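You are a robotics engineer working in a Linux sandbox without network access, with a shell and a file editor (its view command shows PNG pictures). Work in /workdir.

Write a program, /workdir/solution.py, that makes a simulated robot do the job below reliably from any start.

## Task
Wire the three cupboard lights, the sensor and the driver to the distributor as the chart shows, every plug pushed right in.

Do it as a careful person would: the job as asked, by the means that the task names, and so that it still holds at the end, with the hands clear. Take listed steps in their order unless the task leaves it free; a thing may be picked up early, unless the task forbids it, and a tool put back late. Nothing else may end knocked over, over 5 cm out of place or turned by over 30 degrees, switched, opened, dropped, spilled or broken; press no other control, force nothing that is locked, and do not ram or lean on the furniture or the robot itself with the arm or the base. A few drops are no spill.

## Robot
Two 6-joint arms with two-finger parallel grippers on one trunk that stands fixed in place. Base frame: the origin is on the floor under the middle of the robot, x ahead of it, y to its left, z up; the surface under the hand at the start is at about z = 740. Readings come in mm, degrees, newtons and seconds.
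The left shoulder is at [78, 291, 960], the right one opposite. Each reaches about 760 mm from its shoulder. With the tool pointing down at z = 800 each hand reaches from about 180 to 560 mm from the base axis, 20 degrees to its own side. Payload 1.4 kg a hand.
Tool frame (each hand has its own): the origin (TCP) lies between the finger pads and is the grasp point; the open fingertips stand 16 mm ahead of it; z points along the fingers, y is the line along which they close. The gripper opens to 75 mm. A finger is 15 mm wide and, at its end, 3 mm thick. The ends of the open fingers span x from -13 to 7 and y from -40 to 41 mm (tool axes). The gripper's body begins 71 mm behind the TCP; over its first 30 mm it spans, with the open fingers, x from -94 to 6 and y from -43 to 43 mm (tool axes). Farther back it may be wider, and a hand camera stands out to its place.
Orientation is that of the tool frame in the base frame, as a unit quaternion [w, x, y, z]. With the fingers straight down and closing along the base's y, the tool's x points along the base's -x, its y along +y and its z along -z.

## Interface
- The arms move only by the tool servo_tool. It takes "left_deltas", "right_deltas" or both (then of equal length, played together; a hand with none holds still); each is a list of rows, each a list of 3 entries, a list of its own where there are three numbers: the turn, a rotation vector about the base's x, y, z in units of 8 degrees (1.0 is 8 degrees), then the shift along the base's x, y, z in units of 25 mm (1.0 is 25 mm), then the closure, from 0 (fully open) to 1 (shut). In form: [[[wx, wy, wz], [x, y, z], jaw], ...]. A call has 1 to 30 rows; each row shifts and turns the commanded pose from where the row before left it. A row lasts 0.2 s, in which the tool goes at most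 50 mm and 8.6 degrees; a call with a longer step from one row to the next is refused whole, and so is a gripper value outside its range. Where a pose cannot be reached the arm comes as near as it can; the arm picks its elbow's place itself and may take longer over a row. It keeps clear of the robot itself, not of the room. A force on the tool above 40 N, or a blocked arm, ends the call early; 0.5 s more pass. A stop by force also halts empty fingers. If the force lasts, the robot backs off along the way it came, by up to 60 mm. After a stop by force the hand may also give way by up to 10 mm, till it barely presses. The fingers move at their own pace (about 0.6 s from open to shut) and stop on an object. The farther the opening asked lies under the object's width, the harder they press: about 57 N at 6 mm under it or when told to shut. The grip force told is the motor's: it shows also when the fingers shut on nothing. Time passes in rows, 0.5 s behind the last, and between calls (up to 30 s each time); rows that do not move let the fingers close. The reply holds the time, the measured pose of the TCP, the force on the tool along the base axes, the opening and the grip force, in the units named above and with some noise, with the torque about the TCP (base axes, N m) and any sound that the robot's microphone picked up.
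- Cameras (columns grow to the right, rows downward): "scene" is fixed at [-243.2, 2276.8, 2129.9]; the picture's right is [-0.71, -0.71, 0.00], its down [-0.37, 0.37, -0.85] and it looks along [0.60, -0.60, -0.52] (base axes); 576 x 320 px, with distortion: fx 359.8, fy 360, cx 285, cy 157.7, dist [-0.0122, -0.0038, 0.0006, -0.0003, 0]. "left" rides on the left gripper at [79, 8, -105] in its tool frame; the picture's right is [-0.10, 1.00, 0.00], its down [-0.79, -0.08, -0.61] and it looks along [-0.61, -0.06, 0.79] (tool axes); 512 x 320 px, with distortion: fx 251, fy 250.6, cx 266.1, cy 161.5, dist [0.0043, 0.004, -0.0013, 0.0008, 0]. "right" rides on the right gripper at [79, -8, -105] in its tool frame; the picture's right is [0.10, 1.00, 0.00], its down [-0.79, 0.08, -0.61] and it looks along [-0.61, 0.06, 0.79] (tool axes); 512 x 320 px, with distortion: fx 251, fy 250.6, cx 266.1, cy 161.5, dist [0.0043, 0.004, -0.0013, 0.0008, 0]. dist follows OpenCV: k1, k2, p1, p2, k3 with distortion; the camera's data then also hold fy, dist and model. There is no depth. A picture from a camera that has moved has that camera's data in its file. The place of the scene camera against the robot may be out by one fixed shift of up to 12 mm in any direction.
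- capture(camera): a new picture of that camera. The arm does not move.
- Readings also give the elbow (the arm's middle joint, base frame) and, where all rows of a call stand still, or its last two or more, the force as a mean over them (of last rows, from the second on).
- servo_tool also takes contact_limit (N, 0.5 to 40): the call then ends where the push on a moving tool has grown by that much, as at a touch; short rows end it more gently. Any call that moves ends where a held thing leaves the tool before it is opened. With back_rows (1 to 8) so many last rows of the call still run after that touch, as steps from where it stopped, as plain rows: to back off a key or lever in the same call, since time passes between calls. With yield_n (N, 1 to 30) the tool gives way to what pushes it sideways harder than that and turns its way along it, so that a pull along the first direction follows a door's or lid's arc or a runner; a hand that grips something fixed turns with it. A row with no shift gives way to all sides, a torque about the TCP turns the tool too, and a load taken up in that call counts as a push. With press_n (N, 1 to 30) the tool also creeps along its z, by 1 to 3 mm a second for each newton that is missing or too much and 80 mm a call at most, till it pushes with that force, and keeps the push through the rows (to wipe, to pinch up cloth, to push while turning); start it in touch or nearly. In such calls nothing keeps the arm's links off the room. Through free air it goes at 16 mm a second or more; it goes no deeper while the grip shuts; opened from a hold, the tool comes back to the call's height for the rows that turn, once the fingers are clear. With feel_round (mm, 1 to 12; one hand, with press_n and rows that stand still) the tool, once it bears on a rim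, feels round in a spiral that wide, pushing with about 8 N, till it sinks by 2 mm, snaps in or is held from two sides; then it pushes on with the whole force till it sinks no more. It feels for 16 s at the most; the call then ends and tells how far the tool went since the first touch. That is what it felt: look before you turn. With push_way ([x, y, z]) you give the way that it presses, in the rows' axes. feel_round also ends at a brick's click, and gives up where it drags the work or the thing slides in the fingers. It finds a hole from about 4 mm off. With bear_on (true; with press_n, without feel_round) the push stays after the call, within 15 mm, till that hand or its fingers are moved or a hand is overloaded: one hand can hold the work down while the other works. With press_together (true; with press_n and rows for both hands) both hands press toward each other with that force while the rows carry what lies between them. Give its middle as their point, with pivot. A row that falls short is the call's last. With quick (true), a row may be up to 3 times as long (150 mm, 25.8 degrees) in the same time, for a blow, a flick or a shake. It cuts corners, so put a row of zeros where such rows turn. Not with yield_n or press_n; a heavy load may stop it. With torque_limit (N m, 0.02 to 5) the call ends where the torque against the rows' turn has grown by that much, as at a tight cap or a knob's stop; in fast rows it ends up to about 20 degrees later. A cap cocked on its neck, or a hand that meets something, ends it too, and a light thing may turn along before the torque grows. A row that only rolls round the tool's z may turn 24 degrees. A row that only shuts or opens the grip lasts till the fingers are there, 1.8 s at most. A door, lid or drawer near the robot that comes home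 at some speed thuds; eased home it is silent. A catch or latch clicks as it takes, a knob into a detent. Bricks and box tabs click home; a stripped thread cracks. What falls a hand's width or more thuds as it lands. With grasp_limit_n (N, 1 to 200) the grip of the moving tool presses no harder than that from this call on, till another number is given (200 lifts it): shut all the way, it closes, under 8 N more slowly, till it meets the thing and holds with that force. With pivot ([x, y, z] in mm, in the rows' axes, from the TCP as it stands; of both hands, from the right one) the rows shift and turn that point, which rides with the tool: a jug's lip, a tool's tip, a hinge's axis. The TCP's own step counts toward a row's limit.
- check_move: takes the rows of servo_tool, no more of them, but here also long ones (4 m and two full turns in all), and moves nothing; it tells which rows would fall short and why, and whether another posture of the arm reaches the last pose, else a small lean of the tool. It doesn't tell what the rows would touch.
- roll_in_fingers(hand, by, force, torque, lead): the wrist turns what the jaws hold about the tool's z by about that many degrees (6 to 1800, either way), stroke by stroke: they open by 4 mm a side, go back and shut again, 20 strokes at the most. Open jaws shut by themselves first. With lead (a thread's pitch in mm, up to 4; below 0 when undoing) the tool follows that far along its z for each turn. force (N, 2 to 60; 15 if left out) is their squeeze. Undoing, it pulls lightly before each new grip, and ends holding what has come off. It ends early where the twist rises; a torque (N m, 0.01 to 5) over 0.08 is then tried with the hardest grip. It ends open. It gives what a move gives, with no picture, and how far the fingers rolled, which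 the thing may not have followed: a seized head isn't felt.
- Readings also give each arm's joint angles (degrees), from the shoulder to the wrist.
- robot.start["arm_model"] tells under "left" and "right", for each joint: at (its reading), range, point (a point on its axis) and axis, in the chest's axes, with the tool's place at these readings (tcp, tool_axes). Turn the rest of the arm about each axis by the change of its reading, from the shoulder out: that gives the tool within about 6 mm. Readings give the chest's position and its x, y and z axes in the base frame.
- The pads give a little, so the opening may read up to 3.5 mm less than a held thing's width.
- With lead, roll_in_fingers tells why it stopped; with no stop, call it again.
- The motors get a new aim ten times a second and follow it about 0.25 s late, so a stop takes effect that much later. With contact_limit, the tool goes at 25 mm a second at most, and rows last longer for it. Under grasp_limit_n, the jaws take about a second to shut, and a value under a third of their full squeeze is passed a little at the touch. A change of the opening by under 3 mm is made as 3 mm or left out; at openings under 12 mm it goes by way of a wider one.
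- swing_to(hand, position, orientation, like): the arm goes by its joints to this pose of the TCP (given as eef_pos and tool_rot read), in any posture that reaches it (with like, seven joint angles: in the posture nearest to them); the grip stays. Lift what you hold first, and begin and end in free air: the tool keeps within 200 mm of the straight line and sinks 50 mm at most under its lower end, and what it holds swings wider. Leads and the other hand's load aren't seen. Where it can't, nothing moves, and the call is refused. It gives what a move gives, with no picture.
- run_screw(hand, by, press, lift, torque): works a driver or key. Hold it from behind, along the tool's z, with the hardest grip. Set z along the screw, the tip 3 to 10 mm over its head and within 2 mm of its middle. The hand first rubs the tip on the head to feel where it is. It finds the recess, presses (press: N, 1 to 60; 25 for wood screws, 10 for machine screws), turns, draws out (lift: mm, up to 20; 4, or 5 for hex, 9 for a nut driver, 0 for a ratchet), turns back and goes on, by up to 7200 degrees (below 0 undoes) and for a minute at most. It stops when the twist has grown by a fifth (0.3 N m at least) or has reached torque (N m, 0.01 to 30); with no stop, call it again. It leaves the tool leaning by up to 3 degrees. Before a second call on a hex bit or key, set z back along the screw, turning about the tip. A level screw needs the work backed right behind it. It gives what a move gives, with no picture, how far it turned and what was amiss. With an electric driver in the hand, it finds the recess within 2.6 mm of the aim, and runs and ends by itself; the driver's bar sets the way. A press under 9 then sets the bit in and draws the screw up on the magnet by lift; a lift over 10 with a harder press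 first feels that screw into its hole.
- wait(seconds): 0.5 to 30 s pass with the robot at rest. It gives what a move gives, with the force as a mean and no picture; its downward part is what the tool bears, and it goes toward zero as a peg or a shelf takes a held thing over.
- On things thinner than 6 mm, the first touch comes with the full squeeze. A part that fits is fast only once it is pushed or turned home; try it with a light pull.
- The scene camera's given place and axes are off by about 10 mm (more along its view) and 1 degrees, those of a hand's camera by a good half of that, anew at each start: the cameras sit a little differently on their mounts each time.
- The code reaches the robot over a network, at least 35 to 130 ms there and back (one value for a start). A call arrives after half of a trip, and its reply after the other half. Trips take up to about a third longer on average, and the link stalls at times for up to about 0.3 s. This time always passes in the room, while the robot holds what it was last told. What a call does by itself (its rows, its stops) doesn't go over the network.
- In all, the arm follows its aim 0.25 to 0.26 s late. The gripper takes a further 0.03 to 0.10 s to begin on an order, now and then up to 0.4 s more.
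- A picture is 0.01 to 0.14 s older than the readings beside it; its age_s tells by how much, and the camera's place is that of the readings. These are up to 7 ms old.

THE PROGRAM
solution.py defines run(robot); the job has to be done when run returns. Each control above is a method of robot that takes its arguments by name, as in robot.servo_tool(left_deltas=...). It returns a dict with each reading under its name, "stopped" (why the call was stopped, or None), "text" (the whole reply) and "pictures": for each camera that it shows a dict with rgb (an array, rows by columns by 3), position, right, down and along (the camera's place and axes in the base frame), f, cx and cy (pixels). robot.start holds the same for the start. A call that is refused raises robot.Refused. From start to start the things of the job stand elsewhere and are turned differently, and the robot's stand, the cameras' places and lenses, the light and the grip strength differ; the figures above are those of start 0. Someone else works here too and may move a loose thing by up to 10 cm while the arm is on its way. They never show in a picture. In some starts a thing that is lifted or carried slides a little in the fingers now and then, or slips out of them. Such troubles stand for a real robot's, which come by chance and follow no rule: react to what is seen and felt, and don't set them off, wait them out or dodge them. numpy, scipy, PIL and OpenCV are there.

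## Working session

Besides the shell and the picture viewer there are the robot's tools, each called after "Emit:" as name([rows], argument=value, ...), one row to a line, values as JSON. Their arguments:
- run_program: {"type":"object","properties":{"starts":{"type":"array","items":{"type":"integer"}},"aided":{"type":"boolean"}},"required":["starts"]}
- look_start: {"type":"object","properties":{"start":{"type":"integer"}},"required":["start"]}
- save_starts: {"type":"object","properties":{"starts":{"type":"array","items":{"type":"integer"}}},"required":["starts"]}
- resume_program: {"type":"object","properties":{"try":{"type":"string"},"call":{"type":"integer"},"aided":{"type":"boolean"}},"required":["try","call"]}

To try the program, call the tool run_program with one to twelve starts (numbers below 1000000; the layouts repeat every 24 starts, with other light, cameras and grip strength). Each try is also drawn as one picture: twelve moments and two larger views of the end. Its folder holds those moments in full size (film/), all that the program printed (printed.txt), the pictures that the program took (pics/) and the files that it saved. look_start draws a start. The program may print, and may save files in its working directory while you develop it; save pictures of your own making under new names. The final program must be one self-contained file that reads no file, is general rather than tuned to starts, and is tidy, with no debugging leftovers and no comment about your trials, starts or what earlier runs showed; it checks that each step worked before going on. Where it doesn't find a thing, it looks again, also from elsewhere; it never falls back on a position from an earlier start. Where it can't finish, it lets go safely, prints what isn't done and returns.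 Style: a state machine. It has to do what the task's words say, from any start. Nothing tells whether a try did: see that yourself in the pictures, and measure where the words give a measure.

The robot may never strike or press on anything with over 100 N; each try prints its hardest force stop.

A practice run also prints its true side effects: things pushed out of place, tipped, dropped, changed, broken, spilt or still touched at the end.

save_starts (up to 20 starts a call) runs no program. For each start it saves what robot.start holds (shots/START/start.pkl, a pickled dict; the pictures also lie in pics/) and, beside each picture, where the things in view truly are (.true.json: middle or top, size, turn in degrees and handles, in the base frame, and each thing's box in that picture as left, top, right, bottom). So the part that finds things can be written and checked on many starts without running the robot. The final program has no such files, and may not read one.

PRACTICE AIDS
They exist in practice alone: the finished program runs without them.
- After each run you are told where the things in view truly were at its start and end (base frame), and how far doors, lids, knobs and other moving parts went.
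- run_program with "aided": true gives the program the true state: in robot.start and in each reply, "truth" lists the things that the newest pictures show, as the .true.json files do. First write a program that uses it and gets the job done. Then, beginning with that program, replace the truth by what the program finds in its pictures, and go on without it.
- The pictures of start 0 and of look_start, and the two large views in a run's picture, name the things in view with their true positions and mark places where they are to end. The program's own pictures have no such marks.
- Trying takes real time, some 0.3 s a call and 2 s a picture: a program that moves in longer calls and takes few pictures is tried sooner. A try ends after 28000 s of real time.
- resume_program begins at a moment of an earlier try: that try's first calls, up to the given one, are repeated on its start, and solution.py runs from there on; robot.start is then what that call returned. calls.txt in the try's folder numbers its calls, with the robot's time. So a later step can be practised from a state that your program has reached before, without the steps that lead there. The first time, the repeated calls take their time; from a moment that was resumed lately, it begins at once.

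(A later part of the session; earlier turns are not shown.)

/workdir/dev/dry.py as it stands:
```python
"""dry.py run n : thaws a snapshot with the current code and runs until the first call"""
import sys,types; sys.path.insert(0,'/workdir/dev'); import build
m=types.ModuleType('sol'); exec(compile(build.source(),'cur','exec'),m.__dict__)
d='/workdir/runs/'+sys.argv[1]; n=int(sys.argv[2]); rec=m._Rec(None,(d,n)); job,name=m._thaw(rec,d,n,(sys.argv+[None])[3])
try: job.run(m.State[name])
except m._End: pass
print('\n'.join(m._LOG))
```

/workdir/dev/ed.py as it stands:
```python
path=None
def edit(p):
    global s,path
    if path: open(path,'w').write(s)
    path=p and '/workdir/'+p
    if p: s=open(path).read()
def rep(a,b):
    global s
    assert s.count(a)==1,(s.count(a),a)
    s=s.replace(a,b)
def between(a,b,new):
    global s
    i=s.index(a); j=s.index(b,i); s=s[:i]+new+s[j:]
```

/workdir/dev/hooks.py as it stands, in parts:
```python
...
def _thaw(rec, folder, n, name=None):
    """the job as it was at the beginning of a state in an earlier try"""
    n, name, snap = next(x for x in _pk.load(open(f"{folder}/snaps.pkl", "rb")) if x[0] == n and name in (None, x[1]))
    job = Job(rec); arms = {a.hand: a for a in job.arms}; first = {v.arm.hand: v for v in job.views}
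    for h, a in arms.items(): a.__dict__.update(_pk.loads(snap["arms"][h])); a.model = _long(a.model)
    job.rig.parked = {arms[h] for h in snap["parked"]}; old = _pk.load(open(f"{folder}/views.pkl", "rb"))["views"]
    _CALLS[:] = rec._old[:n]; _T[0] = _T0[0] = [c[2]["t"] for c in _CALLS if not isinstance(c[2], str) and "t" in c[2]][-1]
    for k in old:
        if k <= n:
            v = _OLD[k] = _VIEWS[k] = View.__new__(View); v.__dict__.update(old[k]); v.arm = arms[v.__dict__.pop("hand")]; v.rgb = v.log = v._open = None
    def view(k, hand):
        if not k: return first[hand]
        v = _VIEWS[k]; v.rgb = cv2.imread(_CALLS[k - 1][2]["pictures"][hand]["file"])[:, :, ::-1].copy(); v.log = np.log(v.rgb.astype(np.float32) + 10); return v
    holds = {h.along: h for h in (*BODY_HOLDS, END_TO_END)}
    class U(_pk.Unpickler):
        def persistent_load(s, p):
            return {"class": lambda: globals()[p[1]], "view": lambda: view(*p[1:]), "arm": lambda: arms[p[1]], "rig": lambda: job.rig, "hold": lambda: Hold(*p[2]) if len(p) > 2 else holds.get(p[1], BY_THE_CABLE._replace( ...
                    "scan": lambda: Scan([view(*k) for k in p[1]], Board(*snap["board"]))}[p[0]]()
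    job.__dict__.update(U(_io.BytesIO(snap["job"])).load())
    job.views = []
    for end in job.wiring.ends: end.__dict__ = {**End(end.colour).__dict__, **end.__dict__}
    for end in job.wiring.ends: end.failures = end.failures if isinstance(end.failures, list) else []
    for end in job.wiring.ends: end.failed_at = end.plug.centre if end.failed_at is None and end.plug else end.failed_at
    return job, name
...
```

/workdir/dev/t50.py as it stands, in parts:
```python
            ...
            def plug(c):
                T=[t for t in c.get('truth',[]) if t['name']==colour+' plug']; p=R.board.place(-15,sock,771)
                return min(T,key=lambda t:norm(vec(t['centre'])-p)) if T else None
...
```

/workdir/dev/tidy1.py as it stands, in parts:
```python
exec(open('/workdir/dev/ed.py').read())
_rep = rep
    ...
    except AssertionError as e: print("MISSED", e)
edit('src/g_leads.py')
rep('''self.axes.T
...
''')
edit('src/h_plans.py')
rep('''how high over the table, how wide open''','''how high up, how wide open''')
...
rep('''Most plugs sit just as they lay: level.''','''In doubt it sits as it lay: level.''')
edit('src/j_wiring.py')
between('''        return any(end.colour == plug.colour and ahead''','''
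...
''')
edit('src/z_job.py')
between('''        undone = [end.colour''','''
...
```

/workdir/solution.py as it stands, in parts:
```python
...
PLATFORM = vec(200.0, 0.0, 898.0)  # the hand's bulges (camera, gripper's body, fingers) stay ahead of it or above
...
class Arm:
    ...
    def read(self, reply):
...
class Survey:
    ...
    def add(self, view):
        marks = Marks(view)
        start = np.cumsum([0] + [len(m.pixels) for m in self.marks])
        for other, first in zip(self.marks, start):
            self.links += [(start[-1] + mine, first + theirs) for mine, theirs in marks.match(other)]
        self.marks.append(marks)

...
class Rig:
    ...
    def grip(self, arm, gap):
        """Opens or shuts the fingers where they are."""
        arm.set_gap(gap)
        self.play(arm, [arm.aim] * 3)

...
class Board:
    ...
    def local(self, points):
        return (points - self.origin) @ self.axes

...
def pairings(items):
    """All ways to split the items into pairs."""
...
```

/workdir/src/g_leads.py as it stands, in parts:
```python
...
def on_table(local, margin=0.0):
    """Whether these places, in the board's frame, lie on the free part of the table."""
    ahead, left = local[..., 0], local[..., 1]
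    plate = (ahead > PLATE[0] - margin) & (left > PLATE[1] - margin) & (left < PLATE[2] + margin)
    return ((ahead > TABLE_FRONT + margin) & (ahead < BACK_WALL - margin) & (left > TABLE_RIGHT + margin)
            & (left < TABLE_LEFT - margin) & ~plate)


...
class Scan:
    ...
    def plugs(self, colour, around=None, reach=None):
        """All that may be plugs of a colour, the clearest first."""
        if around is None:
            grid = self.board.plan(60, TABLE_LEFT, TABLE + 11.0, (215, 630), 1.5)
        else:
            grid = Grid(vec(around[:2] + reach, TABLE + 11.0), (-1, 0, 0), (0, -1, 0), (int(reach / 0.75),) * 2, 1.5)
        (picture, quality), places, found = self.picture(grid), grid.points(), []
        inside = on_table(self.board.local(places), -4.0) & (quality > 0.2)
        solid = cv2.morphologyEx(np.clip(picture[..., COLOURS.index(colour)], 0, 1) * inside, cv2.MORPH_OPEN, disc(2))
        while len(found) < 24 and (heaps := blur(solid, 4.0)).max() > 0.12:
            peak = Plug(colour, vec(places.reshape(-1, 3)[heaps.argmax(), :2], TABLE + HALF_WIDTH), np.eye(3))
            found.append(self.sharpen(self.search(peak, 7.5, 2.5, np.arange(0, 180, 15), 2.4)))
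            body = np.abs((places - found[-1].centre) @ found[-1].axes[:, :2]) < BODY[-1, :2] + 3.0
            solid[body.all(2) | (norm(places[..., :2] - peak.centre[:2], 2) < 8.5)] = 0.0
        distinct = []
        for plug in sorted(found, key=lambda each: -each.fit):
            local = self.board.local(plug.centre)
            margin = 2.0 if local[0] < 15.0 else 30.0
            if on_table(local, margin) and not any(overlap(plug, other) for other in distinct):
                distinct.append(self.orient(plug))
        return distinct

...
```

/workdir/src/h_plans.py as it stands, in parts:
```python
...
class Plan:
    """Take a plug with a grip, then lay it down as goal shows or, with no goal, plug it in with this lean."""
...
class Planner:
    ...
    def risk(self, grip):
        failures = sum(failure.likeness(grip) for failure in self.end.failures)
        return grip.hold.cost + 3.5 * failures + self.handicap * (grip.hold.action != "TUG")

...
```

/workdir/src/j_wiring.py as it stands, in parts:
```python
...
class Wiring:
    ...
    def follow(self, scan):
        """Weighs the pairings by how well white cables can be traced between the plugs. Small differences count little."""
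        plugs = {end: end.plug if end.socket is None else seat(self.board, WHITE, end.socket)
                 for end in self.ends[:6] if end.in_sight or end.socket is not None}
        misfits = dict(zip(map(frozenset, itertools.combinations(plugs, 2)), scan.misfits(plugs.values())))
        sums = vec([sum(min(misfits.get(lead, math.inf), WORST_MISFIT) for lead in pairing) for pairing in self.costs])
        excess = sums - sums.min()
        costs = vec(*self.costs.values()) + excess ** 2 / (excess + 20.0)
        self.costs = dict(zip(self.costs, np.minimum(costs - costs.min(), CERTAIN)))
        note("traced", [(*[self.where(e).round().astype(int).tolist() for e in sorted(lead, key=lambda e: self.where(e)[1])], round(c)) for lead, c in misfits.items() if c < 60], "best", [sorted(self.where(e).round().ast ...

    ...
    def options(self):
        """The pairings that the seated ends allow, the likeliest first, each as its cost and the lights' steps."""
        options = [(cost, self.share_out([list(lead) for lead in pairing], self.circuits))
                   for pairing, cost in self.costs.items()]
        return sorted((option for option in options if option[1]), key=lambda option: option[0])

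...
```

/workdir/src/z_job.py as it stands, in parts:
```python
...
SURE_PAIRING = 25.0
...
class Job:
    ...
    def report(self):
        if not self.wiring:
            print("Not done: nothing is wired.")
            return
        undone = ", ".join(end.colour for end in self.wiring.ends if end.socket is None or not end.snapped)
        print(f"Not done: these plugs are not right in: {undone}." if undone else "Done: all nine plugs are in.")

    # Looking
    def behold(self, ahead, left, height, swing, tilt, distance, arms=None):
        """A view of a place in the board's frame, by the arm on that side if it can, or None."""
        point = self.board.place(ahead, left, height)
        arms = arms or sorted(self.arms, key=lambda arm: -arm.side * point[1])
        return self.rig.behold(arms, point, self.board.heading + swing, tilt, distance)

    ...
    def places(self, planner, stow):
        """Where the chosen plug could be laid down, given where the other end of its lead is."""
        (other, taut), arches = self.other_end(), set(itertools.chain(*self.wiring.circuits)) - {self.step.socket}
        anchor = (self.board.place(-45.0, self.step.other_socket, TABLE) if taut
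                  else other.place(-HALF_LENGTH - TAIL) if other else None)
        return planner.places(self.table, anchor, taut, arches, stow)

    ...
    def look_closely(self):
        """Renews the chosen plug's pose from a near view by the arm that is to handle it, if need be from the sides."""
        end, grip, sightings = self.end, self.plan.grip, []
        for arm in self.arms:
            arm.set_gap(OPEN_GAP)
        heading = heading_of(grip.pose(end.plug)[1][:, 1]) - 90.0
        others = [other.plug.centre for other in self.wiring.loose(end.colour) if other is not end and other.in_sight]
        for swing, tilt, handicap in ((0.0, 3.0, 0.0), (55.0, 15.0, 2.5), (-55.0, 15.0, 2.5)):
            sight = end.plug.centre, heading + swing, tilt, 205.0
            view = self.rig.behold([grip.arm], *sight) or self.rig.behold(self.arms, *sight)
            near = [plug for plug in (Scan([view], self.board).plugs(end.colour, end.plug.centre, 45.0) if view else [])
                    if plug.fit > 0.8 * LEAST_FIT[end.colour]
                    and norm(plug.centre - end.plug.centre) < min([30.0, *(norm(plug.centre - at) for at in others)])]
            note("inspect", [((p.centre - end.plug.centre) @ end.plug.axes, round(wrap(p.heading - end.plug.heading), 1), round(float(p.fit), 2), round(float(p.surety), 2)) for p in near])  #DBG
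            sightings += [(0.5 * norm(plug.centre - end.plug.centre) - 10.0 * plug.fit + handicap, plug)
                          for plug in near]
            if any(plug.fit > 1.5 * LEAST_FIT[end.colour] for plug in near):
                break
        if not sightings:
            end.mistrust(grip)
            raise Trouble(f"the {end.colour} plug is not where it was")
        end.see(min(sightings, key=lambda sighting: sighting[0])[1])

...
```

```bash
cd /workdir; cat > /tmp/e1.py <<'E'
exec(open('/workdir/dev/ed.py').read())
edit('src/g_leads.py')
rep("""        inside = on_table(self.board.local(places), -4.0) & (quality > 0.2)
""","""        inside = on_table(self.board.local(places), -4.0) & (quality > 0.2) & (places[..., 0] > PLATFORM[0] - 50.0)
""")
edit('src/z_job.py')
rep("""            sight = end.plug.centre, heading + swing, tilt, 205.0
            view = self.rig.behold([grip.arm], *sight) or self.rig.behold(self.arms, *sight)
""","""            views = (self.rig.behold(arms, end.plug.centre, heading + swing, tilt, far)
                     for arms, far in (([grip.arm], 205.0), (self.arms, 205.0), ([grip.arm], 240.0)))
            view = next(filter(None, views), None)
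""")
rep("""        print(f"Not done: these plugs are not right in: {undone}." if undone else "Done: all nine plugs are in.")
""","""        if undone:
            print(f"Not done: these plugs are not right in: {undone}.")
        elif self.wiring.options()[0][0] > SURE_PAIRING:
            print("Not done: all nine plugs are in, but the lights' leads seem to run to the wrong terminals.")
        else:
            print("Done: all nine plugs are in.")
""")
edit('src/j_wiring.py')
rep('''"""Weighs the pairings by how well white cables can be traced between the plugs. Small differences count little."""''',
    '''"""Weighs the pairings by how well white cables can be traced for them; small differences count little."""''')
edit(None)
E
python3 /tmp/e1.py; python3 dev/build.py final; awk 'length>120{print FILENAME": "FNR": "length": "$0}' solution.py; python3 -m pyflakes solution.py 2>&1 | head; wc solution.py; cat dev/build.py
```

```text
2364 lines
solution.py: 1559: 121:                 yield Plan(self.risk(grip) + cost + (abs(tilt) - 10) / 50.0 + abs(roll) / 15.0 + strain, grip, goal=goal)
python3.13: No module named pyflakes
  2364  15813 128139 solution.py
import glob,sys,re
# build.py final | [LIMIT=s] [AS=STATE] build.py dev [experiment.py|-] [run:n[:STATE] ...]
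def source(extra=None,final=False,resume=None):
    parts=[open(f).read().rstrip('\n')+'\n' for f in sorted(glob.glob('/workdir/src/*.py'))]
    s='\n\n'.join(parts)
    if final: return ''.join(l for l in s.splitlines(True) if not l.rstrip().endswith('#DBG'))
    if extra and extra!='-':
        for e in extra.split(','): s+='\n\n'+open(e).read()
    return s+f'\n\n_RESUME = {resume!r}\n'+open('/workdir/dev/hooks.py').read()
if __name__=='__main__':
    a=sys.argv+[None]*5
    s=source(a[2],a[1]=='final',[('/workdir/runs/'+x.split(':')[0],int(x.split(':')[1]),(x.split(':')+[None])[2]) for x in a[3:] if x])
    import os
    if a[1]!='final' and os.environ.get('LIMIT'): s=s.replace('_LIMIT = 1800','_LIMIT = '+os.environ['LIMIT'])
    if os.environ.get('AS'): s=s.replace('_RESUME_AS = None','_RESUME_AS = %r'%os.environ['AS'])
    compile(s,'solution.py','exec'); open('/workdir/solution.py','w').write(s); print(len(s.splitlines()),'lines')
```

```bash
cd /workdir; cat > /tmp/e2.py <<'E'
exec(open('/workdir/dev/ed.py').read())
edit('src/h_plans.py')
rep("""                yield Plan(self.risk(grip) + cost + (abs(tilt) - 10) / 50.0 + abs(roll) / 15.0 + strain, grip, goal=goal)
""","""                lean = (abs(tilt) - 10) / 50.0 + abs(roll) / 15.0
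                yield Plan(self.risk(grip) + cost + lean + strain, grip, goal=goal)
""")
edit('dev/hooks.py')
rep("""    job.views = []
""","""    job.views = []
    job.wiring.costs = job.wiring.__dict__.get("costs") if isinstance(job.wiring.__dict__.get("costs"), dict) else dict.fromkeys(pairings(job.wiring.ends[:6]), 0.0)
""")
edit(None)
E
python3 /tmp/e2.py; cat > dev/unused.py <<'E'
import ast,re,sys,builtins
s=open('/workdir/solution.py').read(); t=ast.parse(s)
defs=set()
for n in ast.walk(t):
    if isinstance(n,(ast.FunctionDef,ast.ClassDef)): defs.add(n.name)
    if isinstance(n,ast.Name) and isinstance(n.ctx,ast.Store): defs.add(n.id)
    if isinstance(n,ast.Attribute) and isinstance(n.ctx,ast.Store): defs.add(n.attr)
    if isinstance(n,(ast.Import,ast.ImportFrom)): defs|={(a.asname or a.name) for a in n.names}
    if isinstance(n,ast.arg): defs.add(n.arg)
loads={n.id for n in ast.walk(t) if isinstance(n,ast.Name) and isinstance(n.ctx,ast.Load)}|{n.attr for n in ast.walk(t) if isinstance(n,ast.Attribute) and isinstance(n.ctx,ast.Load)}
print('never read:',sorted(defs-loads))
print('undefined:',sorted({n.id for n in ast.walk(t) if isinstance(n,ast.Name)}-defs-set(dir(builtins))))
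for f in ast.walk(t):
    if isinstance(f,ast.FunctionDef):
        st={n.id for n in ast.walk(f) if isinstance(n,ast.Name) and isinstance(n.ctx,ast.Store)}|{a.arg for a in f.args.args}
        ld={n.id for n in ast.walk(f) if isinstance(n,ast.Name) and isinstance(n.ctx,ast.Load)}
        if st-ld-{'_','self','cls'}: print(f.name,st-ld-{'_','self','cls'})
print('long:',[i+1 for i,l in enumerate(s.splitlines()) if len(l)>120])
E
python3 dev/build.py final; python3 dev/unused.py; for n in 269 499; do python3 dev/dry.py 053_start467 $n INSPECT; done; python3 dev/dry.py 053_start467 269 CHOOSE | cut -c1-300
```

```text
2365 lines
never read: ['PICK', '_', '__bool__', '__init__', 'choose', 'draw', 'finish', 'gauge', 'insert', 'inspect', 'lay', 'pick', 'recover', 'reseat', 'tug', 'verify']
undefined: ['refusal', 'trouble']
long: []
[269 471s] == INSPECT
[499 896s] == INSPECT
[269 471s] == CHOOSE
[269 471s] margin 0
[269 471s] == SCAN
```

```bash
cd /workdir; rm -rf old/src054; cp -r src old/src054; LIMIT=2800 python3 dev/build.py dev -; df -h /workdir | tail -1
```

```text
2528 lines
/dev/vda        252G   10G   72G  13% /
```

Emit:
run_program(starts=[284,301,491,287,266,267,268,269,270,271,272,273])

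```text
start 284: the program ran to its end; ended at 1149 s after 664 calls; force stops 0; side effects: none; picture: runs/054_start284/film.png
truly, at the start (base frame, mm): white lead middle [331.0, 200.0, 742.0]; white plug middle [336.0, 436.0, 746.0], turned -76.0 degrees; white plug middle [332.0, -36.0, 746.0], turned 78.0 degrees; white lead middle [400.0, 99.0, 743.0]; white plug middle [349.0, 328.0, 746.0], turned -65.0 degrees; white plug middle [468.0, -125.0, 746.0], turned 47.0 degrees; white lead middle [440.0, 130.0, 742.0]; white plug middle [466.0, 363.0, 746.0], turned -109.0 degrees; white plug middle [406.0, -101.0, 746.0], turned 57.0 degrees; black lead middle [465.0, 117.0, 743.0]; black plug middle [467.0, 271.0, 746.0], turned -113.0 degrees; black plug middle [460.0, -36.0, 746.0], turned 98.0 degrees; red lead middle [414.0, -187.0, 747.0]; red plug middle [319.0, -194.0, 746.0], turned 66.0 degrees
truly, at the end (base frame, mm): white lead middle [348.0, -108.0, 754.0]; white plug middle [468.0, -20.0, 771.0], turned 93.0 degrees; white plug middle [468.0, -195.0, 772.0], turned 179.0 degrees; white lead middle [381.0, 179.0, 751.0]; white plug middle [468.0, 12.0, 771.0], turned 69.0 degrees; white lead middle [426.0, 155.0, 754.0]; white plug middle [468.0, 76.0, 771.0], turned -110.0 degrees; black lead middle [389.0, 152.0, 757.0]; black plug middle [470.0, 167.0, 771.0], turned 141.0 degrees; black plug middle [470.0, 108.0, 771.0], turned 71.0 degrees; red lead middle [404.0, -84.0, 757.0]; red plug middle [468.0, -52.0, 771.0], turned -157.0 degrees; blue rag middle [38.0, -629.0, 843.0], its own corners [[142.0, -509.0, 843.0], [-75.0, -523.0, 844.0], [-63.0, -742.0, 843.0], [155.0, -729.0, 844.0]], 100% lying open
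Done: all nine plugs are in.

start 301: the program ran to its end; ended at 1265 s after 754 calls; force stops 0; side effects: none; picture: runs/054_start301/film.png
truly, at the start (base frame, mm): white lead middle [280.0, 129.0, 742.0]; white plug middle [286.0, 365.0, 746.0], turned -85.0 degrees; white plug middle [276.0, -107.0, 746.0], turned 78.0 degrees; white lead middle [396.0, 188.0, 742.0]; white plug middle [455.0, 417.0, 746.0], turned -125.0 degrees; white plug middle [339.0, -41.0, 746.0], turned 48.0 degrees; white lead middle [464.0, 39.0, 742.0]; white plug middle [467.0, 275.0, 746.0], turned -109.0 degrees; white plug middle [457.0, -197.0, 746.0], turned 70.0 degrees; black lead middle [448.0, 130.0, 743.0]; black plug middle [445.0, 283.0, 746.0], turned -114.0 degrees; black plug middle [454.0, -24.0, 746.0], turned 108.0 degrees; red lead middle [417.0, -201.0, 747.0]; red plug middle [324.0, -241.0, 746.0], turned 15.0 degrees
truly, at the end (base frame, mm): white lead middle [348.0, -105.0, 753.0]; white plug middle [468.0, -20.0, 771.0], turned 133.0 degrees; white plug middle [468.0, -195.0, 771.0], turned -130.0 degrees; white lead middle [374.0, 177.0, 753.0]; white plug middle [468.0, 325.0, 771.0], turned -57.0 degrees; white plug middle [468.0, 12.0, 771.0], turned 86.0 degrees; white lead middle [428.0, 120.0, 757.0]; white plug middle [468.0, 241.0, 771.0], turned -90.0 degrees; white plug middle [468.0, 76.0, 771.0], turned 95.0 degrees; black lead middle [387.0, 140.0, 755.0]; black plug middle [470.0, 167.0, 771.0], turned 124.0 degrees; black plug middle [470.0, 108.0, 771.0], turned 85.0 degrees; red lead middle [406.0, -97.0, 758.0]; red plug middle [468.0, -52.0, 771.0], turned -152.0 degrees; blue rag middle [38.0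, -629.0, 843.0], its own corners [[142.0, -509.0, 843.0], [-75.0, -523.0, 844.0], [-63.0, -742.0, 843.0], [155.0, -729.0, 844.0]], 100% lying open
Done: all nine plugs are in.

start 491: the program ran to its end; ended at 1546 s after 812 calls; force stops 0; side effects: none; picture: runs/054_start491/film.png
truly, at the start (base frame, mm): white lead middle [486.0, -97.0, 742.0]; white plug middle [671.0, 49.0, 746.0], turned -135.0 degrees; white plug middle [302.0, -246.0, 746.0], turned 28.0 degrees; white lead middle [571.0, -217.0, 742.0]; white plug middle [736.0, -48.0, 746.0], turned -143.0 degrees; white plug middle [407.0, -388.0, 746.0], turned 26.0 degrees; white lead middle [495.0, -194.0, 742.0]; white plug middle [658.0, -23.0, 746.0], turned -153.0 degrees; white plug middle [332.0, -365.0, 746.0], turned 31.0 degrees; black lead middle [559.0, -173.0, 743.0]; black plug middle [668.0, -66.0, 746.0], turned -158.0 degrees; black plug middle [447.0, -278.0, 746.0], turned 55.0 degrees; red lead middle [310.0, -446.0, 747.0]; red plug middle [226.0, -413.0, 746.0], turned 6.0 degrees
truly, at the end (base frame, mm): white lead middle [309.0, -325.0, 754.0]; white plug middle [458.0, -345.0, 771.0], turned -79.0 degrees; white plug middle [334.0, -469.0, 772.0], turned 145.0 degrees; white lead middle [516.0, -207.0, 759.0]; white plug middle [643.0, -161.0, 771.0], turned -135.0 degrees; white plug middle [525.0, -277.0, 771.0], turned 150.0 degrees; white lead middle [521.0, -151.0, 752.0]; white plug middle [702.0, -101.0, 771.0], turned 47.0 degrees; white plug middle [481.0, -322.0, 771.0], turned -48.0 degrees; black lead middle [512.0, -176.0, 759.0]; black plug middle [591.0, -214.0, 771.0], turned 173.0 degrees; black plug middle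 [550.0, -256.0, 771.0], turned -42.0 degrees; red lead middle [370.0, -345.0, 759.0]; red plug middle [436.0, -368.0, 772.0], turned 131.0 degrees; manifold leaflet middle [530.0, -615.0, 873.0], turned 45.0 degrees
Could not pick up the plug: something lies under the fingers.
Done: all nine plugs are in.

start 287: the program ran to its end; ended at 1234 s after 722 calls; force stops 0; side effects: none; picture: runs/054_start287/film.png
truly, at the start (base frame, mm): white lead middle [311.0, 148.0, 742.0]; white plug middle [314.0, 384.0, 746.0], turned -85.0 degrees; white plug middle [310.0, -88.0, 746.0], turned 79.0 degrees; white lead middle [449.0, 140.0, 742.0]; white plug middle [432.0, 376.0, 746.0], turned -95.0 degrees; white plug middle [466.0, -96.0, 746.0], turned 70.0 degrees; white lead middle [421.0, 58.0, 742.0]; white plug middle [389.0, 292.0, 746.0], turned -104.0 degrees; white plug middle [452.0, -176.0, 746.0], turned 89.0 degrees; black lead middle [430.0, 98.0, 744.0]; black plug middle [429.0, 251.0, 746.0], turned 176.0 degrees; black plug middle [403.0, -52.0, 746.0], turned 83.0 degrees; red lead middle [399.0, -190.0, 747.0]; red plug middle [290.0, -220.0, 746.0], turned 119.0 degrees; blue rag middle [38.0, -629.0, 843.0], its own corners [[143.0, -509.0, 843.0], [-75.0, -523.0, 844.0], [-62.0, -742.0, 843.0], [155.0, -729.0, 844.0]], 100% lying open; wiring chart middle [721.0, 306.0, 872.0], turned -95.0 degrees
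truly, at the end (base frame, mm): white lead middle [348.0, -106.0, 753.0]; white plug middle [468.0, -20.0, 771.0], turned 90.0 degrees; white plug middle [468.0, -195.0, 771.0], turned -178.0 degrees; white lead middle [353.0, 182.0, 751.0]; white plug middle [467.0, 76.0, 771.0], turned -77.0 degrees; white lead middle [372.0, 169.0, 756.0]; white plug middle [468.0, 12.0, 771.0], turned 74.0 degrees; black lead middle [391.0, 148.0, 756.0]; black plug middle [470.0, 167.0, 771.0], turned 143.0 degrees; black plug middle [470.0, 108.0, 771.0], turned -17.0 degrees; red lead middle [405.0, -93.0, 757.0]; red plug middle [468.0, -52.0, 771.0], turned -143.0 degrees; blue rag middle [38.0, -629.0, 843.0], its own corners [[143.0, -509.0, 843.0], [-75.0, -523.0, 844.0], [-62.0, -742.0, 843.0], [155.0, -729.0, 844.0]], 100% lying open
Done: all nine plugs are in.

start 266: the program ran to its end; ended at 1783 s after 1123 calls; force stops 0; side effects: light white a on the floor; light white b on the floor; picture: runs/054_start266/film.png
truly, at the start (base frame, mm): white lead middle [349.0, 94.0, 742.0]; white plug middle [393.0, 324.0, 746.0], turned -95.0 degrees; white plug middle [307.0, -138.0, 746.0], turned 74.0 degrees; white lead middle [364.0, 30.0, 743.0]; white plug middle [342.0, 264.0, 746.0], turned -79.0 degrees; white plug middle [360.0, -204.0, 746.0], turned 56.0 degrees; white lead middle [416.0, 101.0, 742.0]; white plug middle [458.0, 333.0, 746.0], turned -138.0 degrees; white plug middle [373.0, -132.0, 746.0], turned 86.0 degrees; black lead middle [441.0, 27.0, 744.0]; black plug middle [390.0, 170.0, 747.0], turned -65.0 degrees; black plug middle [471.0, -124.0, 746.0], turned -180.0 degrees; red lead middle [434.0,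 -286.0, 747.0]; red plug middle [350.0, -299.0, 746.0], turned 65.0 degrees; manifold leaflet middle [709.0, -260.0, 873.0], turned 90.0 degrees
truly, at the end (base frame, mm): white lead middle [352.0, 95.0, 742.0]; white plug middle [392.0, 328.0, 746.0], turned 51.0 degrees; white plug middle [307.0, -137.0, 746.0], turned -111.0 degrees; white lead middle [411.0, 145.0, 746.0]; white plug middle [474.0, 364.0, 746.0], turned -73.0 degrees; white plug middle [468.0, -24.0, 772.0], turned 140.0 degrees; black lead middle [391.0, 143.0, 744.0]; black plug middle [396.0, 294.0, 746.0], turned -49.0 degrees; black plug middle [422.0, -6.0, 746.0], turned 98.0 degrees; red lead middle [434.0, -286.0, 747.0]; red plug middle [350.0, -299.0, 746.0], turned 65.0 degrees; blue rag middle [38.0, -729.0, 843.0], its own corners [[142.0, -609.0, 843.0], [-75.0, -623.0, 844.0], [-63.0, -842.0, 843.0], [155.0, -829.0, 844.0]], 100% lying open
Could not draw the plug away from the board: something lies under the fingers.
Could not look closely at the plug: the white plug is not where it was.
Could not look closely at the plug: the white plug is not where it was.
Could not look closely at the plug: the white plug is not where it was.
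Could not look closely at the plug: the white plug is not where it was.
Could not look closely at the plug: the white plug is not where it was.
Could not look closely at the plug: the white plug is not where it was.
Could not look closely at the plug: the white plug is not where it was.
Could not look closely at the plug: the white plug is not where it was.
Could not look closely at the plug: the white plug is not where it was.
Could not look closely at the plug: the white plug is not where it was.
Could not look closely at the plug: the white plug is not where it was.
Could not look closely at the plug: the white plug is not where it was.
Could not look closely at the plug: the white plug is not where it was.
Could not look closely at the plug: the white plug is not where it was.
Could not look closely at the plug: the white plug is not where it was.
Could not look closely at the plug: the white plug is not where it was.
Could not look closely at the plug: the white plug is not where it was.
Could not look closely at the plug: the white plug is not where it was.
Could not look closely at the plug: the white plug is not where it was.
Could not look closely at the plug: the white plug is not where it was.
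Could not look closely at the plug: the white plug is not where it was.
Could not look closely at the plug: the white plug is not where it was.
Could not look closely at the plug: the white plug is not where it was.
Could not look closely at the plug: the white plug is not where it was.
Could not look closely at the plug: the white plug is not where it was.
Could not look closely at the plug: the white plug is not where it was.
Could not look closely at the plug: the white plug is not where it was.
Could not look closely at the plug: the white plug is not where it was.
Could not look closely at the plug: the white plug is not where it was.
Could not look closely at the plug: the white plug is not where it was.
Not done: these plugs are not right in: white, white, white, white, white, black, black, red.

start 267: the program ran to its end; ended at 1128 s after 677 calls; force stops 0; side effects: none; picture: runs/054_start267/film.png
truly, at the start (base frame, mm): white lead middle [288.0, 134.0, 742.0]; white plug middle [303.0, 369.0, 746.0], turned -87.0 degrees; white plug middle [275.0, -102.0, 746.0], turned 76.0 degrees; white lead middle [331.0, 143.0, 742.0]; white plug middle [340.0, 379.0, 746.0], turned -101.0 degrees; white plug middle [323.0, -93.0, 746.0], turned 68.0 degrees; white lead middle [372.0, 145.0, 742.0]; white plug middle [371.0, 381.0, 746.0], turned -111.0 degrees; white plug middle [373.0, -92.0, 746.0], turned 73.0 degrees; black lead middle [466.0, 146.0, 743.0]; black plug middle [457.0, 299.0, 746.0], turned -109.0 degrees; black plug middle [472.0, -7.0, 746.0], turned 104.0 degrees; red lead middle [413.0, -193.0, 747.0]; red plug middle [312.0, -222.0, 746.0], turned 51.0 degrees; wiring chart middle [711.0, 307.0, 872.0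], turned -84.0 degrees
truly, at the end (base frame, mm): white lead middle [348.0, -105.0, 754.0]; white plug middle [468.0, -20.0, 771.0], turned 122.0 degrees; white plug middle [468.0, -195.0, 772.0], turned -172.0 degrees; white lead middle [371.0, 171.0, 754.0]; white plug middle [468.0, 325.0, 771.0], turned -116.0 degrees; white plug middle [468.0, 12.0, 771.0], turned 74.0 degrees; white lead middle [400.0, 161.0, 752.0]; white plug middle [468.0, 241.0, 771.0], turned -179.0 degrees; white plug middle [468.0, 76.0, 771.0], turned 171.0 degrees; black lead middle [387.0, 139.0, 755.0]; black plug middle [470.0, 167.0, 771.0], turned -168.0 degrees; black plug middle [470.0, 108.0, 771.0], turned 73.0 degrees; red lead middle [405.0, -88.0, 758.0]; red plug middle [468.0, -52.0, 772.0], turned 180.0 degrees; blue rag middle [38.0, -629.0, 843.0], its own corners [[143.0, -509.0, 843.0], [-75.0, -523.0, 844.0], [-62.0, -742.0, 843.0], [155.0, -729.0, 844.0]], 100% lying open
Done: all nine plugs are in.

start 268: the program ran to its end; ended at 1297 s after 735 calls; force stops 0; side effects: none; picture: runs/054_start268/film.png
truly, at the start (base frame, mm): white lead middle [325.0, 50.0, 742.0]; white plug middle [318.0, 287.0, 746.0], turned -82.0 degrees; white plug middle [333.0, -186.0, 746.0], turned 81.0 degrees; white lead middle [455.0, 22.0, 742.0]; white plug middle [399.0, 251.0, 746.0], turned -91.0 degrees; white plug middle [507.0, -207.0, 746.0], turned 92.0 degrees; white lead middle [488.0, -18.0, 743.0]; white plug middle [511.0, 217.0, 746.0], turned -141.0 degrees; white plug middle [446.0, -249.0, 746.0], turned 157.0 degrees; black lead middle [484.0, -7.0, 744.0]; black plug middle [460.0, 141.0, 746.0], turned 20.0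 degrees; black plug middle [453.0, -154.0, 746.0], turned 56.0 degrees; red lead middle [465.0, -236.0, 747.0]; red plug middle [367.0, -247.0, 746.0], turned 75.0 degrees; blue rag middle [88.0, -679.0, 843.0], its own corners [[192.0, -559.0, 843.0], [-25.0, -573.0, 844.0], [-13.0, -792.0, 843.0], [205.0, -779.0, 844.0]], 100% lying open
truly, at the end (base frame, mm): white lead middle [398.0, -159.0, 753.0]; white plug middle [518.0, -70.0, 771.0], turned 57.0 degrees; white plug middle [518.0, -245.0, 771.0], turned 170.0 degrees; white lead middle [422.0, 120.0, 753.0]; white plug middle [518.0, -38.0, 771.0], turned 19.0 degrees; white lead middle [467.0, 76.0, 761.0]; white plug middle [518.0, 26.0, 771.0], turned -98.0 degrees; black lead middle [437.0, 85.0, 757.0]; black plug middle [520.0, 117.0, 771.0], turned -90.0 degrees; black plug middle [520.0, 58.0, 771.0], turned 82.0 degrees; red lead middle [455.0, -133.0, 754.0]; red plug middle [518.0, -102.0, 771.0], turned 180.0 degrees; blue rag middle [88.0, -679.0, 843.0], its own corners [[192.0, -559.0, 843.0], [-25.0, -573.0, 844.0], [-13.0, -792.0, 843.0], [205.0, -779.0, 844.0]], 100% lying open
Done: all nine plugs are in.

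start 269: the program ran to its end; ended at 1227 s after 702 calls; force stops 0; side effects: none; picture: runs/054_start269/film.png
truly, at the start (base frame, mm): white lead middle [291.0, 101.0, 742.0]; white plug middle [311.0, 336.0, 746.0], turned -89.0 degrees; white plug middle [273.0, -135.0, 746.0], turned 75.0 degrees; white lead middle [394.0, 172.0, 742.0]; white plug middle [449.0, 402.0, 746.0], turned -106.0 degrees; white plug middle [338.0, -58.0, 746.0], turned 60.0 degrees; white lead middle [401.0, 44.0, 743.0]; white plug middle [391.0, 279.0, 746.0], turned -111.0 degrees; white plug middle [398.0, -192.0, 746.0], turned 66.0 degrees; black lead middle [445.0, 134.0, 743.0]; black plug middle [442.0, 288.0, 746.0], turned -112.0 degrees; black plug middle [446.0, -19.0, 746.0], turned 100.0 degrees; red lead middle [422.0, -201.0, 747.0]; red plug middle [330.0, -245.0, 746.0], turned 33.0 degrees
truly, at the end (base frame, mm): white lead middle [348.0, -110.0, 753.0]; white plug middle [468.0, -20.0, 771.0], turned 138.0 degrees; white plug middle [468.0, -195.0, 771.0], turned -177.0 degrees; white lead middle [374.0, 173.0, 752.0]; white plug middle [468.0, 325.0, 771.0], turned -127.0 degrees; white plug middle [468.0, 12.0, 771.0], turned -28.0 degrees; white lead middle [430.0, 117.0, 751.0]; white plug middle [468.0, 241.0, 771.0], turned -150.0 degrees; white plug middle [468.0, 76.0, 771.0], turned -7.0 degrees; black lead middle [388.0, 145.0, 758.0]; black plug middle [470.0, 167.0, 771.0], turned -178.0 degrees; black plug middle [470.0, 108.0, 771.0], turned -16.0 degrees; red lead middle [405.0, -88.0, 759.0]; red plug middle [468.0, -52.0, 771.0], turned 169.0 degrees; blue rag middle [38.0, -629.0, 843.0], its own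 corners [[142.0, -509.0, 843.0], [-75.0, -523.0, 844.0], [-63.0, -742.0, 843.0], [155.0, -729.0, 844.0]], 100% lying open
Could not pick up the plug: something lies under the fingers.
Done: all nine plugs are in.

start 270: the program ran to its end; ended at 1204 s after 716 calls; force stops 0; side effects: none; picture: runs/054_start270/film.png
truly, at the start (base frame, mm): white lead middle [373.0, 156.0, 743.0]; white plug middle [444.0, 378.0, 746.0], turned -77.0 degrees; white plug middle [307.0, -69.0, 747.0], turned 81.0 degrees; white lead middle [312.0, 76.0, 742.0]; white plug middle [354.0, -155.0, 746.0], turned 77.0 degrees; white lead middle [370.0, 151.0, 743.0]; white plug middle [366.0, 386.0, 746.0], turned -83.0 degrees; white plug middle [366.0, -84.0, 746.0], turned 77.0 degrees; black lead middle [440.0, 36.0, 743.0]; black plug middle [471.0, 186.0, 746.0], turned -124.0 degrees; black plug middle [407.0, -114.0, 746.0], turned 89.0 degrees; red lead middle [434.0, -203.0, 747.0]; red plug middle [351.0, -254.0, 746.0], turned 44.0 degrees
truly, at the end (base frame, mm): white lead middle [424.0, 148.0, 767.0]; white plug middle [468.0, 76.0, 772.0], turned -179.0 degrees; white lead middle [348.0, -106.0, 753.0]; white plug middle [468.0, -20.0, 771.0], turned 155.0 degrees; white plug middle [468.0, -195.0, 771.0], turned 121.0 degrees; white lead middle [384.0, 180.0, 752.0]; white plug middle [468.0, 12.0, 771.0], turned 88.0 degrees; black lead middle [388.0, 148.0, 760.0]; black plug middle [470.0, 167.0, 771.0], turned 173.0 degrees; black plug middle [470.0, 108.0, 771.0], turned 81.0 degrees; red lead middle [405.0, -84.0, 758.0]; red plug middle [468.0, -52.0, 772.0], turned 173.0 degrees; blue rag middle [38.0, -629.0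, 843.0], its own corners [[142.0, -509.0, 843.0], [-75.0, -523.0, 844.0], [-63.0, -742.0, 843.0], [155.0, -729.0, 844.0]], 100% lying open
Could not pick up the plug: something lies under the fingers.
Done: all nine plugs are in.

start 271: the program ran to its end; ended at 1152 s after 657 calls; force stops 0; side effects: none; picture: runs/054_start271/film.png
truly, at the start (base frame, mm): white lead middle [261.0, 41.0, 742.0]; white plug middle [261.0, 277.0, 746.0], turned -84.0 degrees; white plug middle [263.0, -196.0, 746.0], turned 80.0 degrees; white lead middle [302.0, 104.0, 742.0]; white plug middle [323.0, 340.0, 746.0], turned -104.0 degrees; white plug middle [283.0, -131.0, 746.0], turned 66.0 degrees; white lead middle [431.0, 89.0, 742.0]; white plug middle [468.0, 322.0, 746.0], turned -138.0 degrees; white plug middle [393.0, -144.0, 746.0], turned 53.0 degrees; black lead middle [470.0, 94.0, 743.0]; black plug middle [469.0, 247.0, 746.0], turned -179.0 degrees; black plug middle [473.0, -60.0, 746.0], turned 159.0 degrees; red lead middle [420.0, -190.0, 747.0]; red plug middle [330.0, -206.0, 746.0], turned 47.0 degrees; manifold leaflet middle [709.0, -160.0, 873.0], turned 90.0 degrees
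truly, at the end (base frame, mm): white lead middle [348.0, -103.0, 753.0]; white plug middle [468.0, -20.0, 771.0], turned 131.0 degrees; white plug middle [468.0, -195.0, 771.0], turned 176.0 degrees; white lead middle [371.0, 170.0, 752.0]; white plug middle [468.0, 325.0, 771.0], turned -69.0 degrees; white plug middle [467.0, 12.0, 771.0], turned -13.0 degrees; white lead middle [425.0, 144.0, 753.0]; white plug middle [468.0, 241.0, 771.0], turned -143.0 degrees; white plug middle [468.0, 76.0, 772.0], turned -157.0 degrees; black lead middle [393.0, 151.0, 756.0]; black plug middle [470.0, 167.0, 771.0], turned -77.0 degrees; black plug middle [470.0, 108.0, 771.0], turned -61.0 degrees; red lead middle [405.0, -84.0, 760.0]; red plug middle [468.0, -52.0, 772.0], turned -173.0 degrees; blue rag middle [38.0, -629.0, 843.0], its own corners [[142.0, -509.0, 843.0], [-75.0, -523.0, 844.0], [-63.0, -742.0, 843.0], [155.0, -729.0, 844.0]], 100% lying open
Done: all nine plugs are in.

start 272: the program ran to its end; ended at 1134 s after 651 calls; force stops 0; side effects: none; picture: runs/054_start272/film.png
truly, at the start (base frame, mm): white lead middle [289.0, 161.0, 742.0]; white plug middle [315.0, -74.0, 746.0], turned 86.0 degrees; white lead middle [424.0, 43.0, 742.0]; white plug middle [472.0, 272.0, 746.0], turned -86.0 degrees; white plug middle [383.0, -189.0, 746.0], turned 61.0 degrees; white lead middle [350.0, 140.0, 742.0]; white plug middle [311.0, 373.0, 746.0], turned -102.0 degrees; white plug middle [389.0, -93.0, 746.0], turned 81.0 degrees; black lead middle [441.0, 185.0, 744.0]; black plug middle [418.0, 336.0, 746.0], turned -7.0 degrees; black plug middle [465.0, 33.0, 746.0], turned 45.0 degrees; red lead middle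 [412.0, -188.0, 747.0]; red plug middle [315.0, -198.0, 746.0], turned 51.0 degrees; manifold leaflet middle [709.0, -160.0, 873.0], turned 90.0 degrees
truly, at the end (base frame, mm): white lead middle [348.0, -105.0, 754.0]; white plug middle [468.0, -20.0, 771.0], turned 153.0 degrees; white plug middle [468.0, -195.0, 771.0], turned 170.0 degrees; white lead middle [421.0, 146.0, 754.0]; white plug middle [467.0, 76.0, 771.0], turned -142.0 degrees; white lead middle [378.0, 169.0, 752.0]; white plug middle [468.0, 12.0, 771.0], turned 100.0 degrees; black lead middle [386.0, 141.0, 756.0]; black plug middle [469.0, 167.0, 771.0], turned -51.0 degrees; black plug middle [470.0, 108.0, 771.0], turned -63.0 degrees; red lead middle [405.0, -84.0, 757.0]; red plug middle [468.0, -52.0, 771.0], turned -127.0 degrees; blue rag middle [38.0, -629.0, 843.0], its own corners [[143.0, -509.0, 843.0], [-75.0, -523.0, 844.0], [-62.0, -742.0, 843.0], [155.0, -729.0, 844.0]], 100% lying open
Done: all nine plugs are in.

start 273: the program ran to its end; ended at 1146 s after 673 calls; force stops 0; side effects: none; picture: runs/054_start273/film.png
truly, at the start (base frame, mm): white lead middle [303.0, 129.0, 743.0]; white plug middle [294.0, 365.0, 746.0], turned -39.0 degrees; white plug middle [335.0, -104.0, 747.0], turned 103.0 degrees; white lead middle [413.0, 152.0, 742.0]; white plug middle [470.0, 381.0, 746.0], turned -117.0 degrees; white plug middle [358.0, -77.0, 746.0], turned 53.0 degrees; white lead middle [322.0, -29.0, 742.0]; white plug middle [372.0, 202.0, 746.0], turned 166.0 degrees; white plug middle [272.0, -260.0, 746.0], turned -126.0 degrees; black lead middle [451.0, 92.0, 743.0]; black plug middle [448.0, 246.0, 746.0], turned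 -126.0 degrees; black plug middle [454.0, -62.0, 746.0], turned 104.0 degrees; red lead middle [421.0, -237.0, 747.0]; red plug middle [333.0, -242.0, 746.0], turned 52.0 degrees; wiring chart middle [711.0, 233.0, 872.0], turned -89.0 degrees; manifold leaflet middle [709.0, -210.0, 873.0], turned 90.0 degrees
truly, at the end (base frame, mm): white lead middle [373.0, 112.0, 754.0]; white plug middle [468.0, 275.0, 771.0], turned -163.0 degrees; white plug middle [468.0, -38.0, 771.0], turned -1.0 degrees; white lead middle [370.0, 151.0, 751.0]; white plug middle [468.0, 191.0, 771.0], turned -20.0 degrees; white plug middle [468.0, 26.0, 771.0], turned -33.0 degrees; white lead middle [369.0, -119.0, 752.0]; white plug middle [468.0, -70.0, 771.0], turned 177.0 degrees; white plug middle [468.0, -245.0, 771.0], turned 144.0 degrees; black lead middle [388.0, 92.0, 757.0]; black plug middle [470.0, 117.0, 771.0], turned -142.0 degrees; black plug middle [470.0, 58.0, 771.0], turned 79.0 degrees; red lead middle [405.0, -133.0, 754.0]; red plug middle [468.0, -102.0, 772.0], turned -172.0 degrees; blue rag middle [38.0, -679.0, 843.0], its own corners [[142.0, -559.0, 843.0], [-75.0, -573.0, 844.0], [-63.0, -792.0, 843.0], [155.0, -779.0, 844.0]], 100% lying open
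Done: all nine plugs are in.
```

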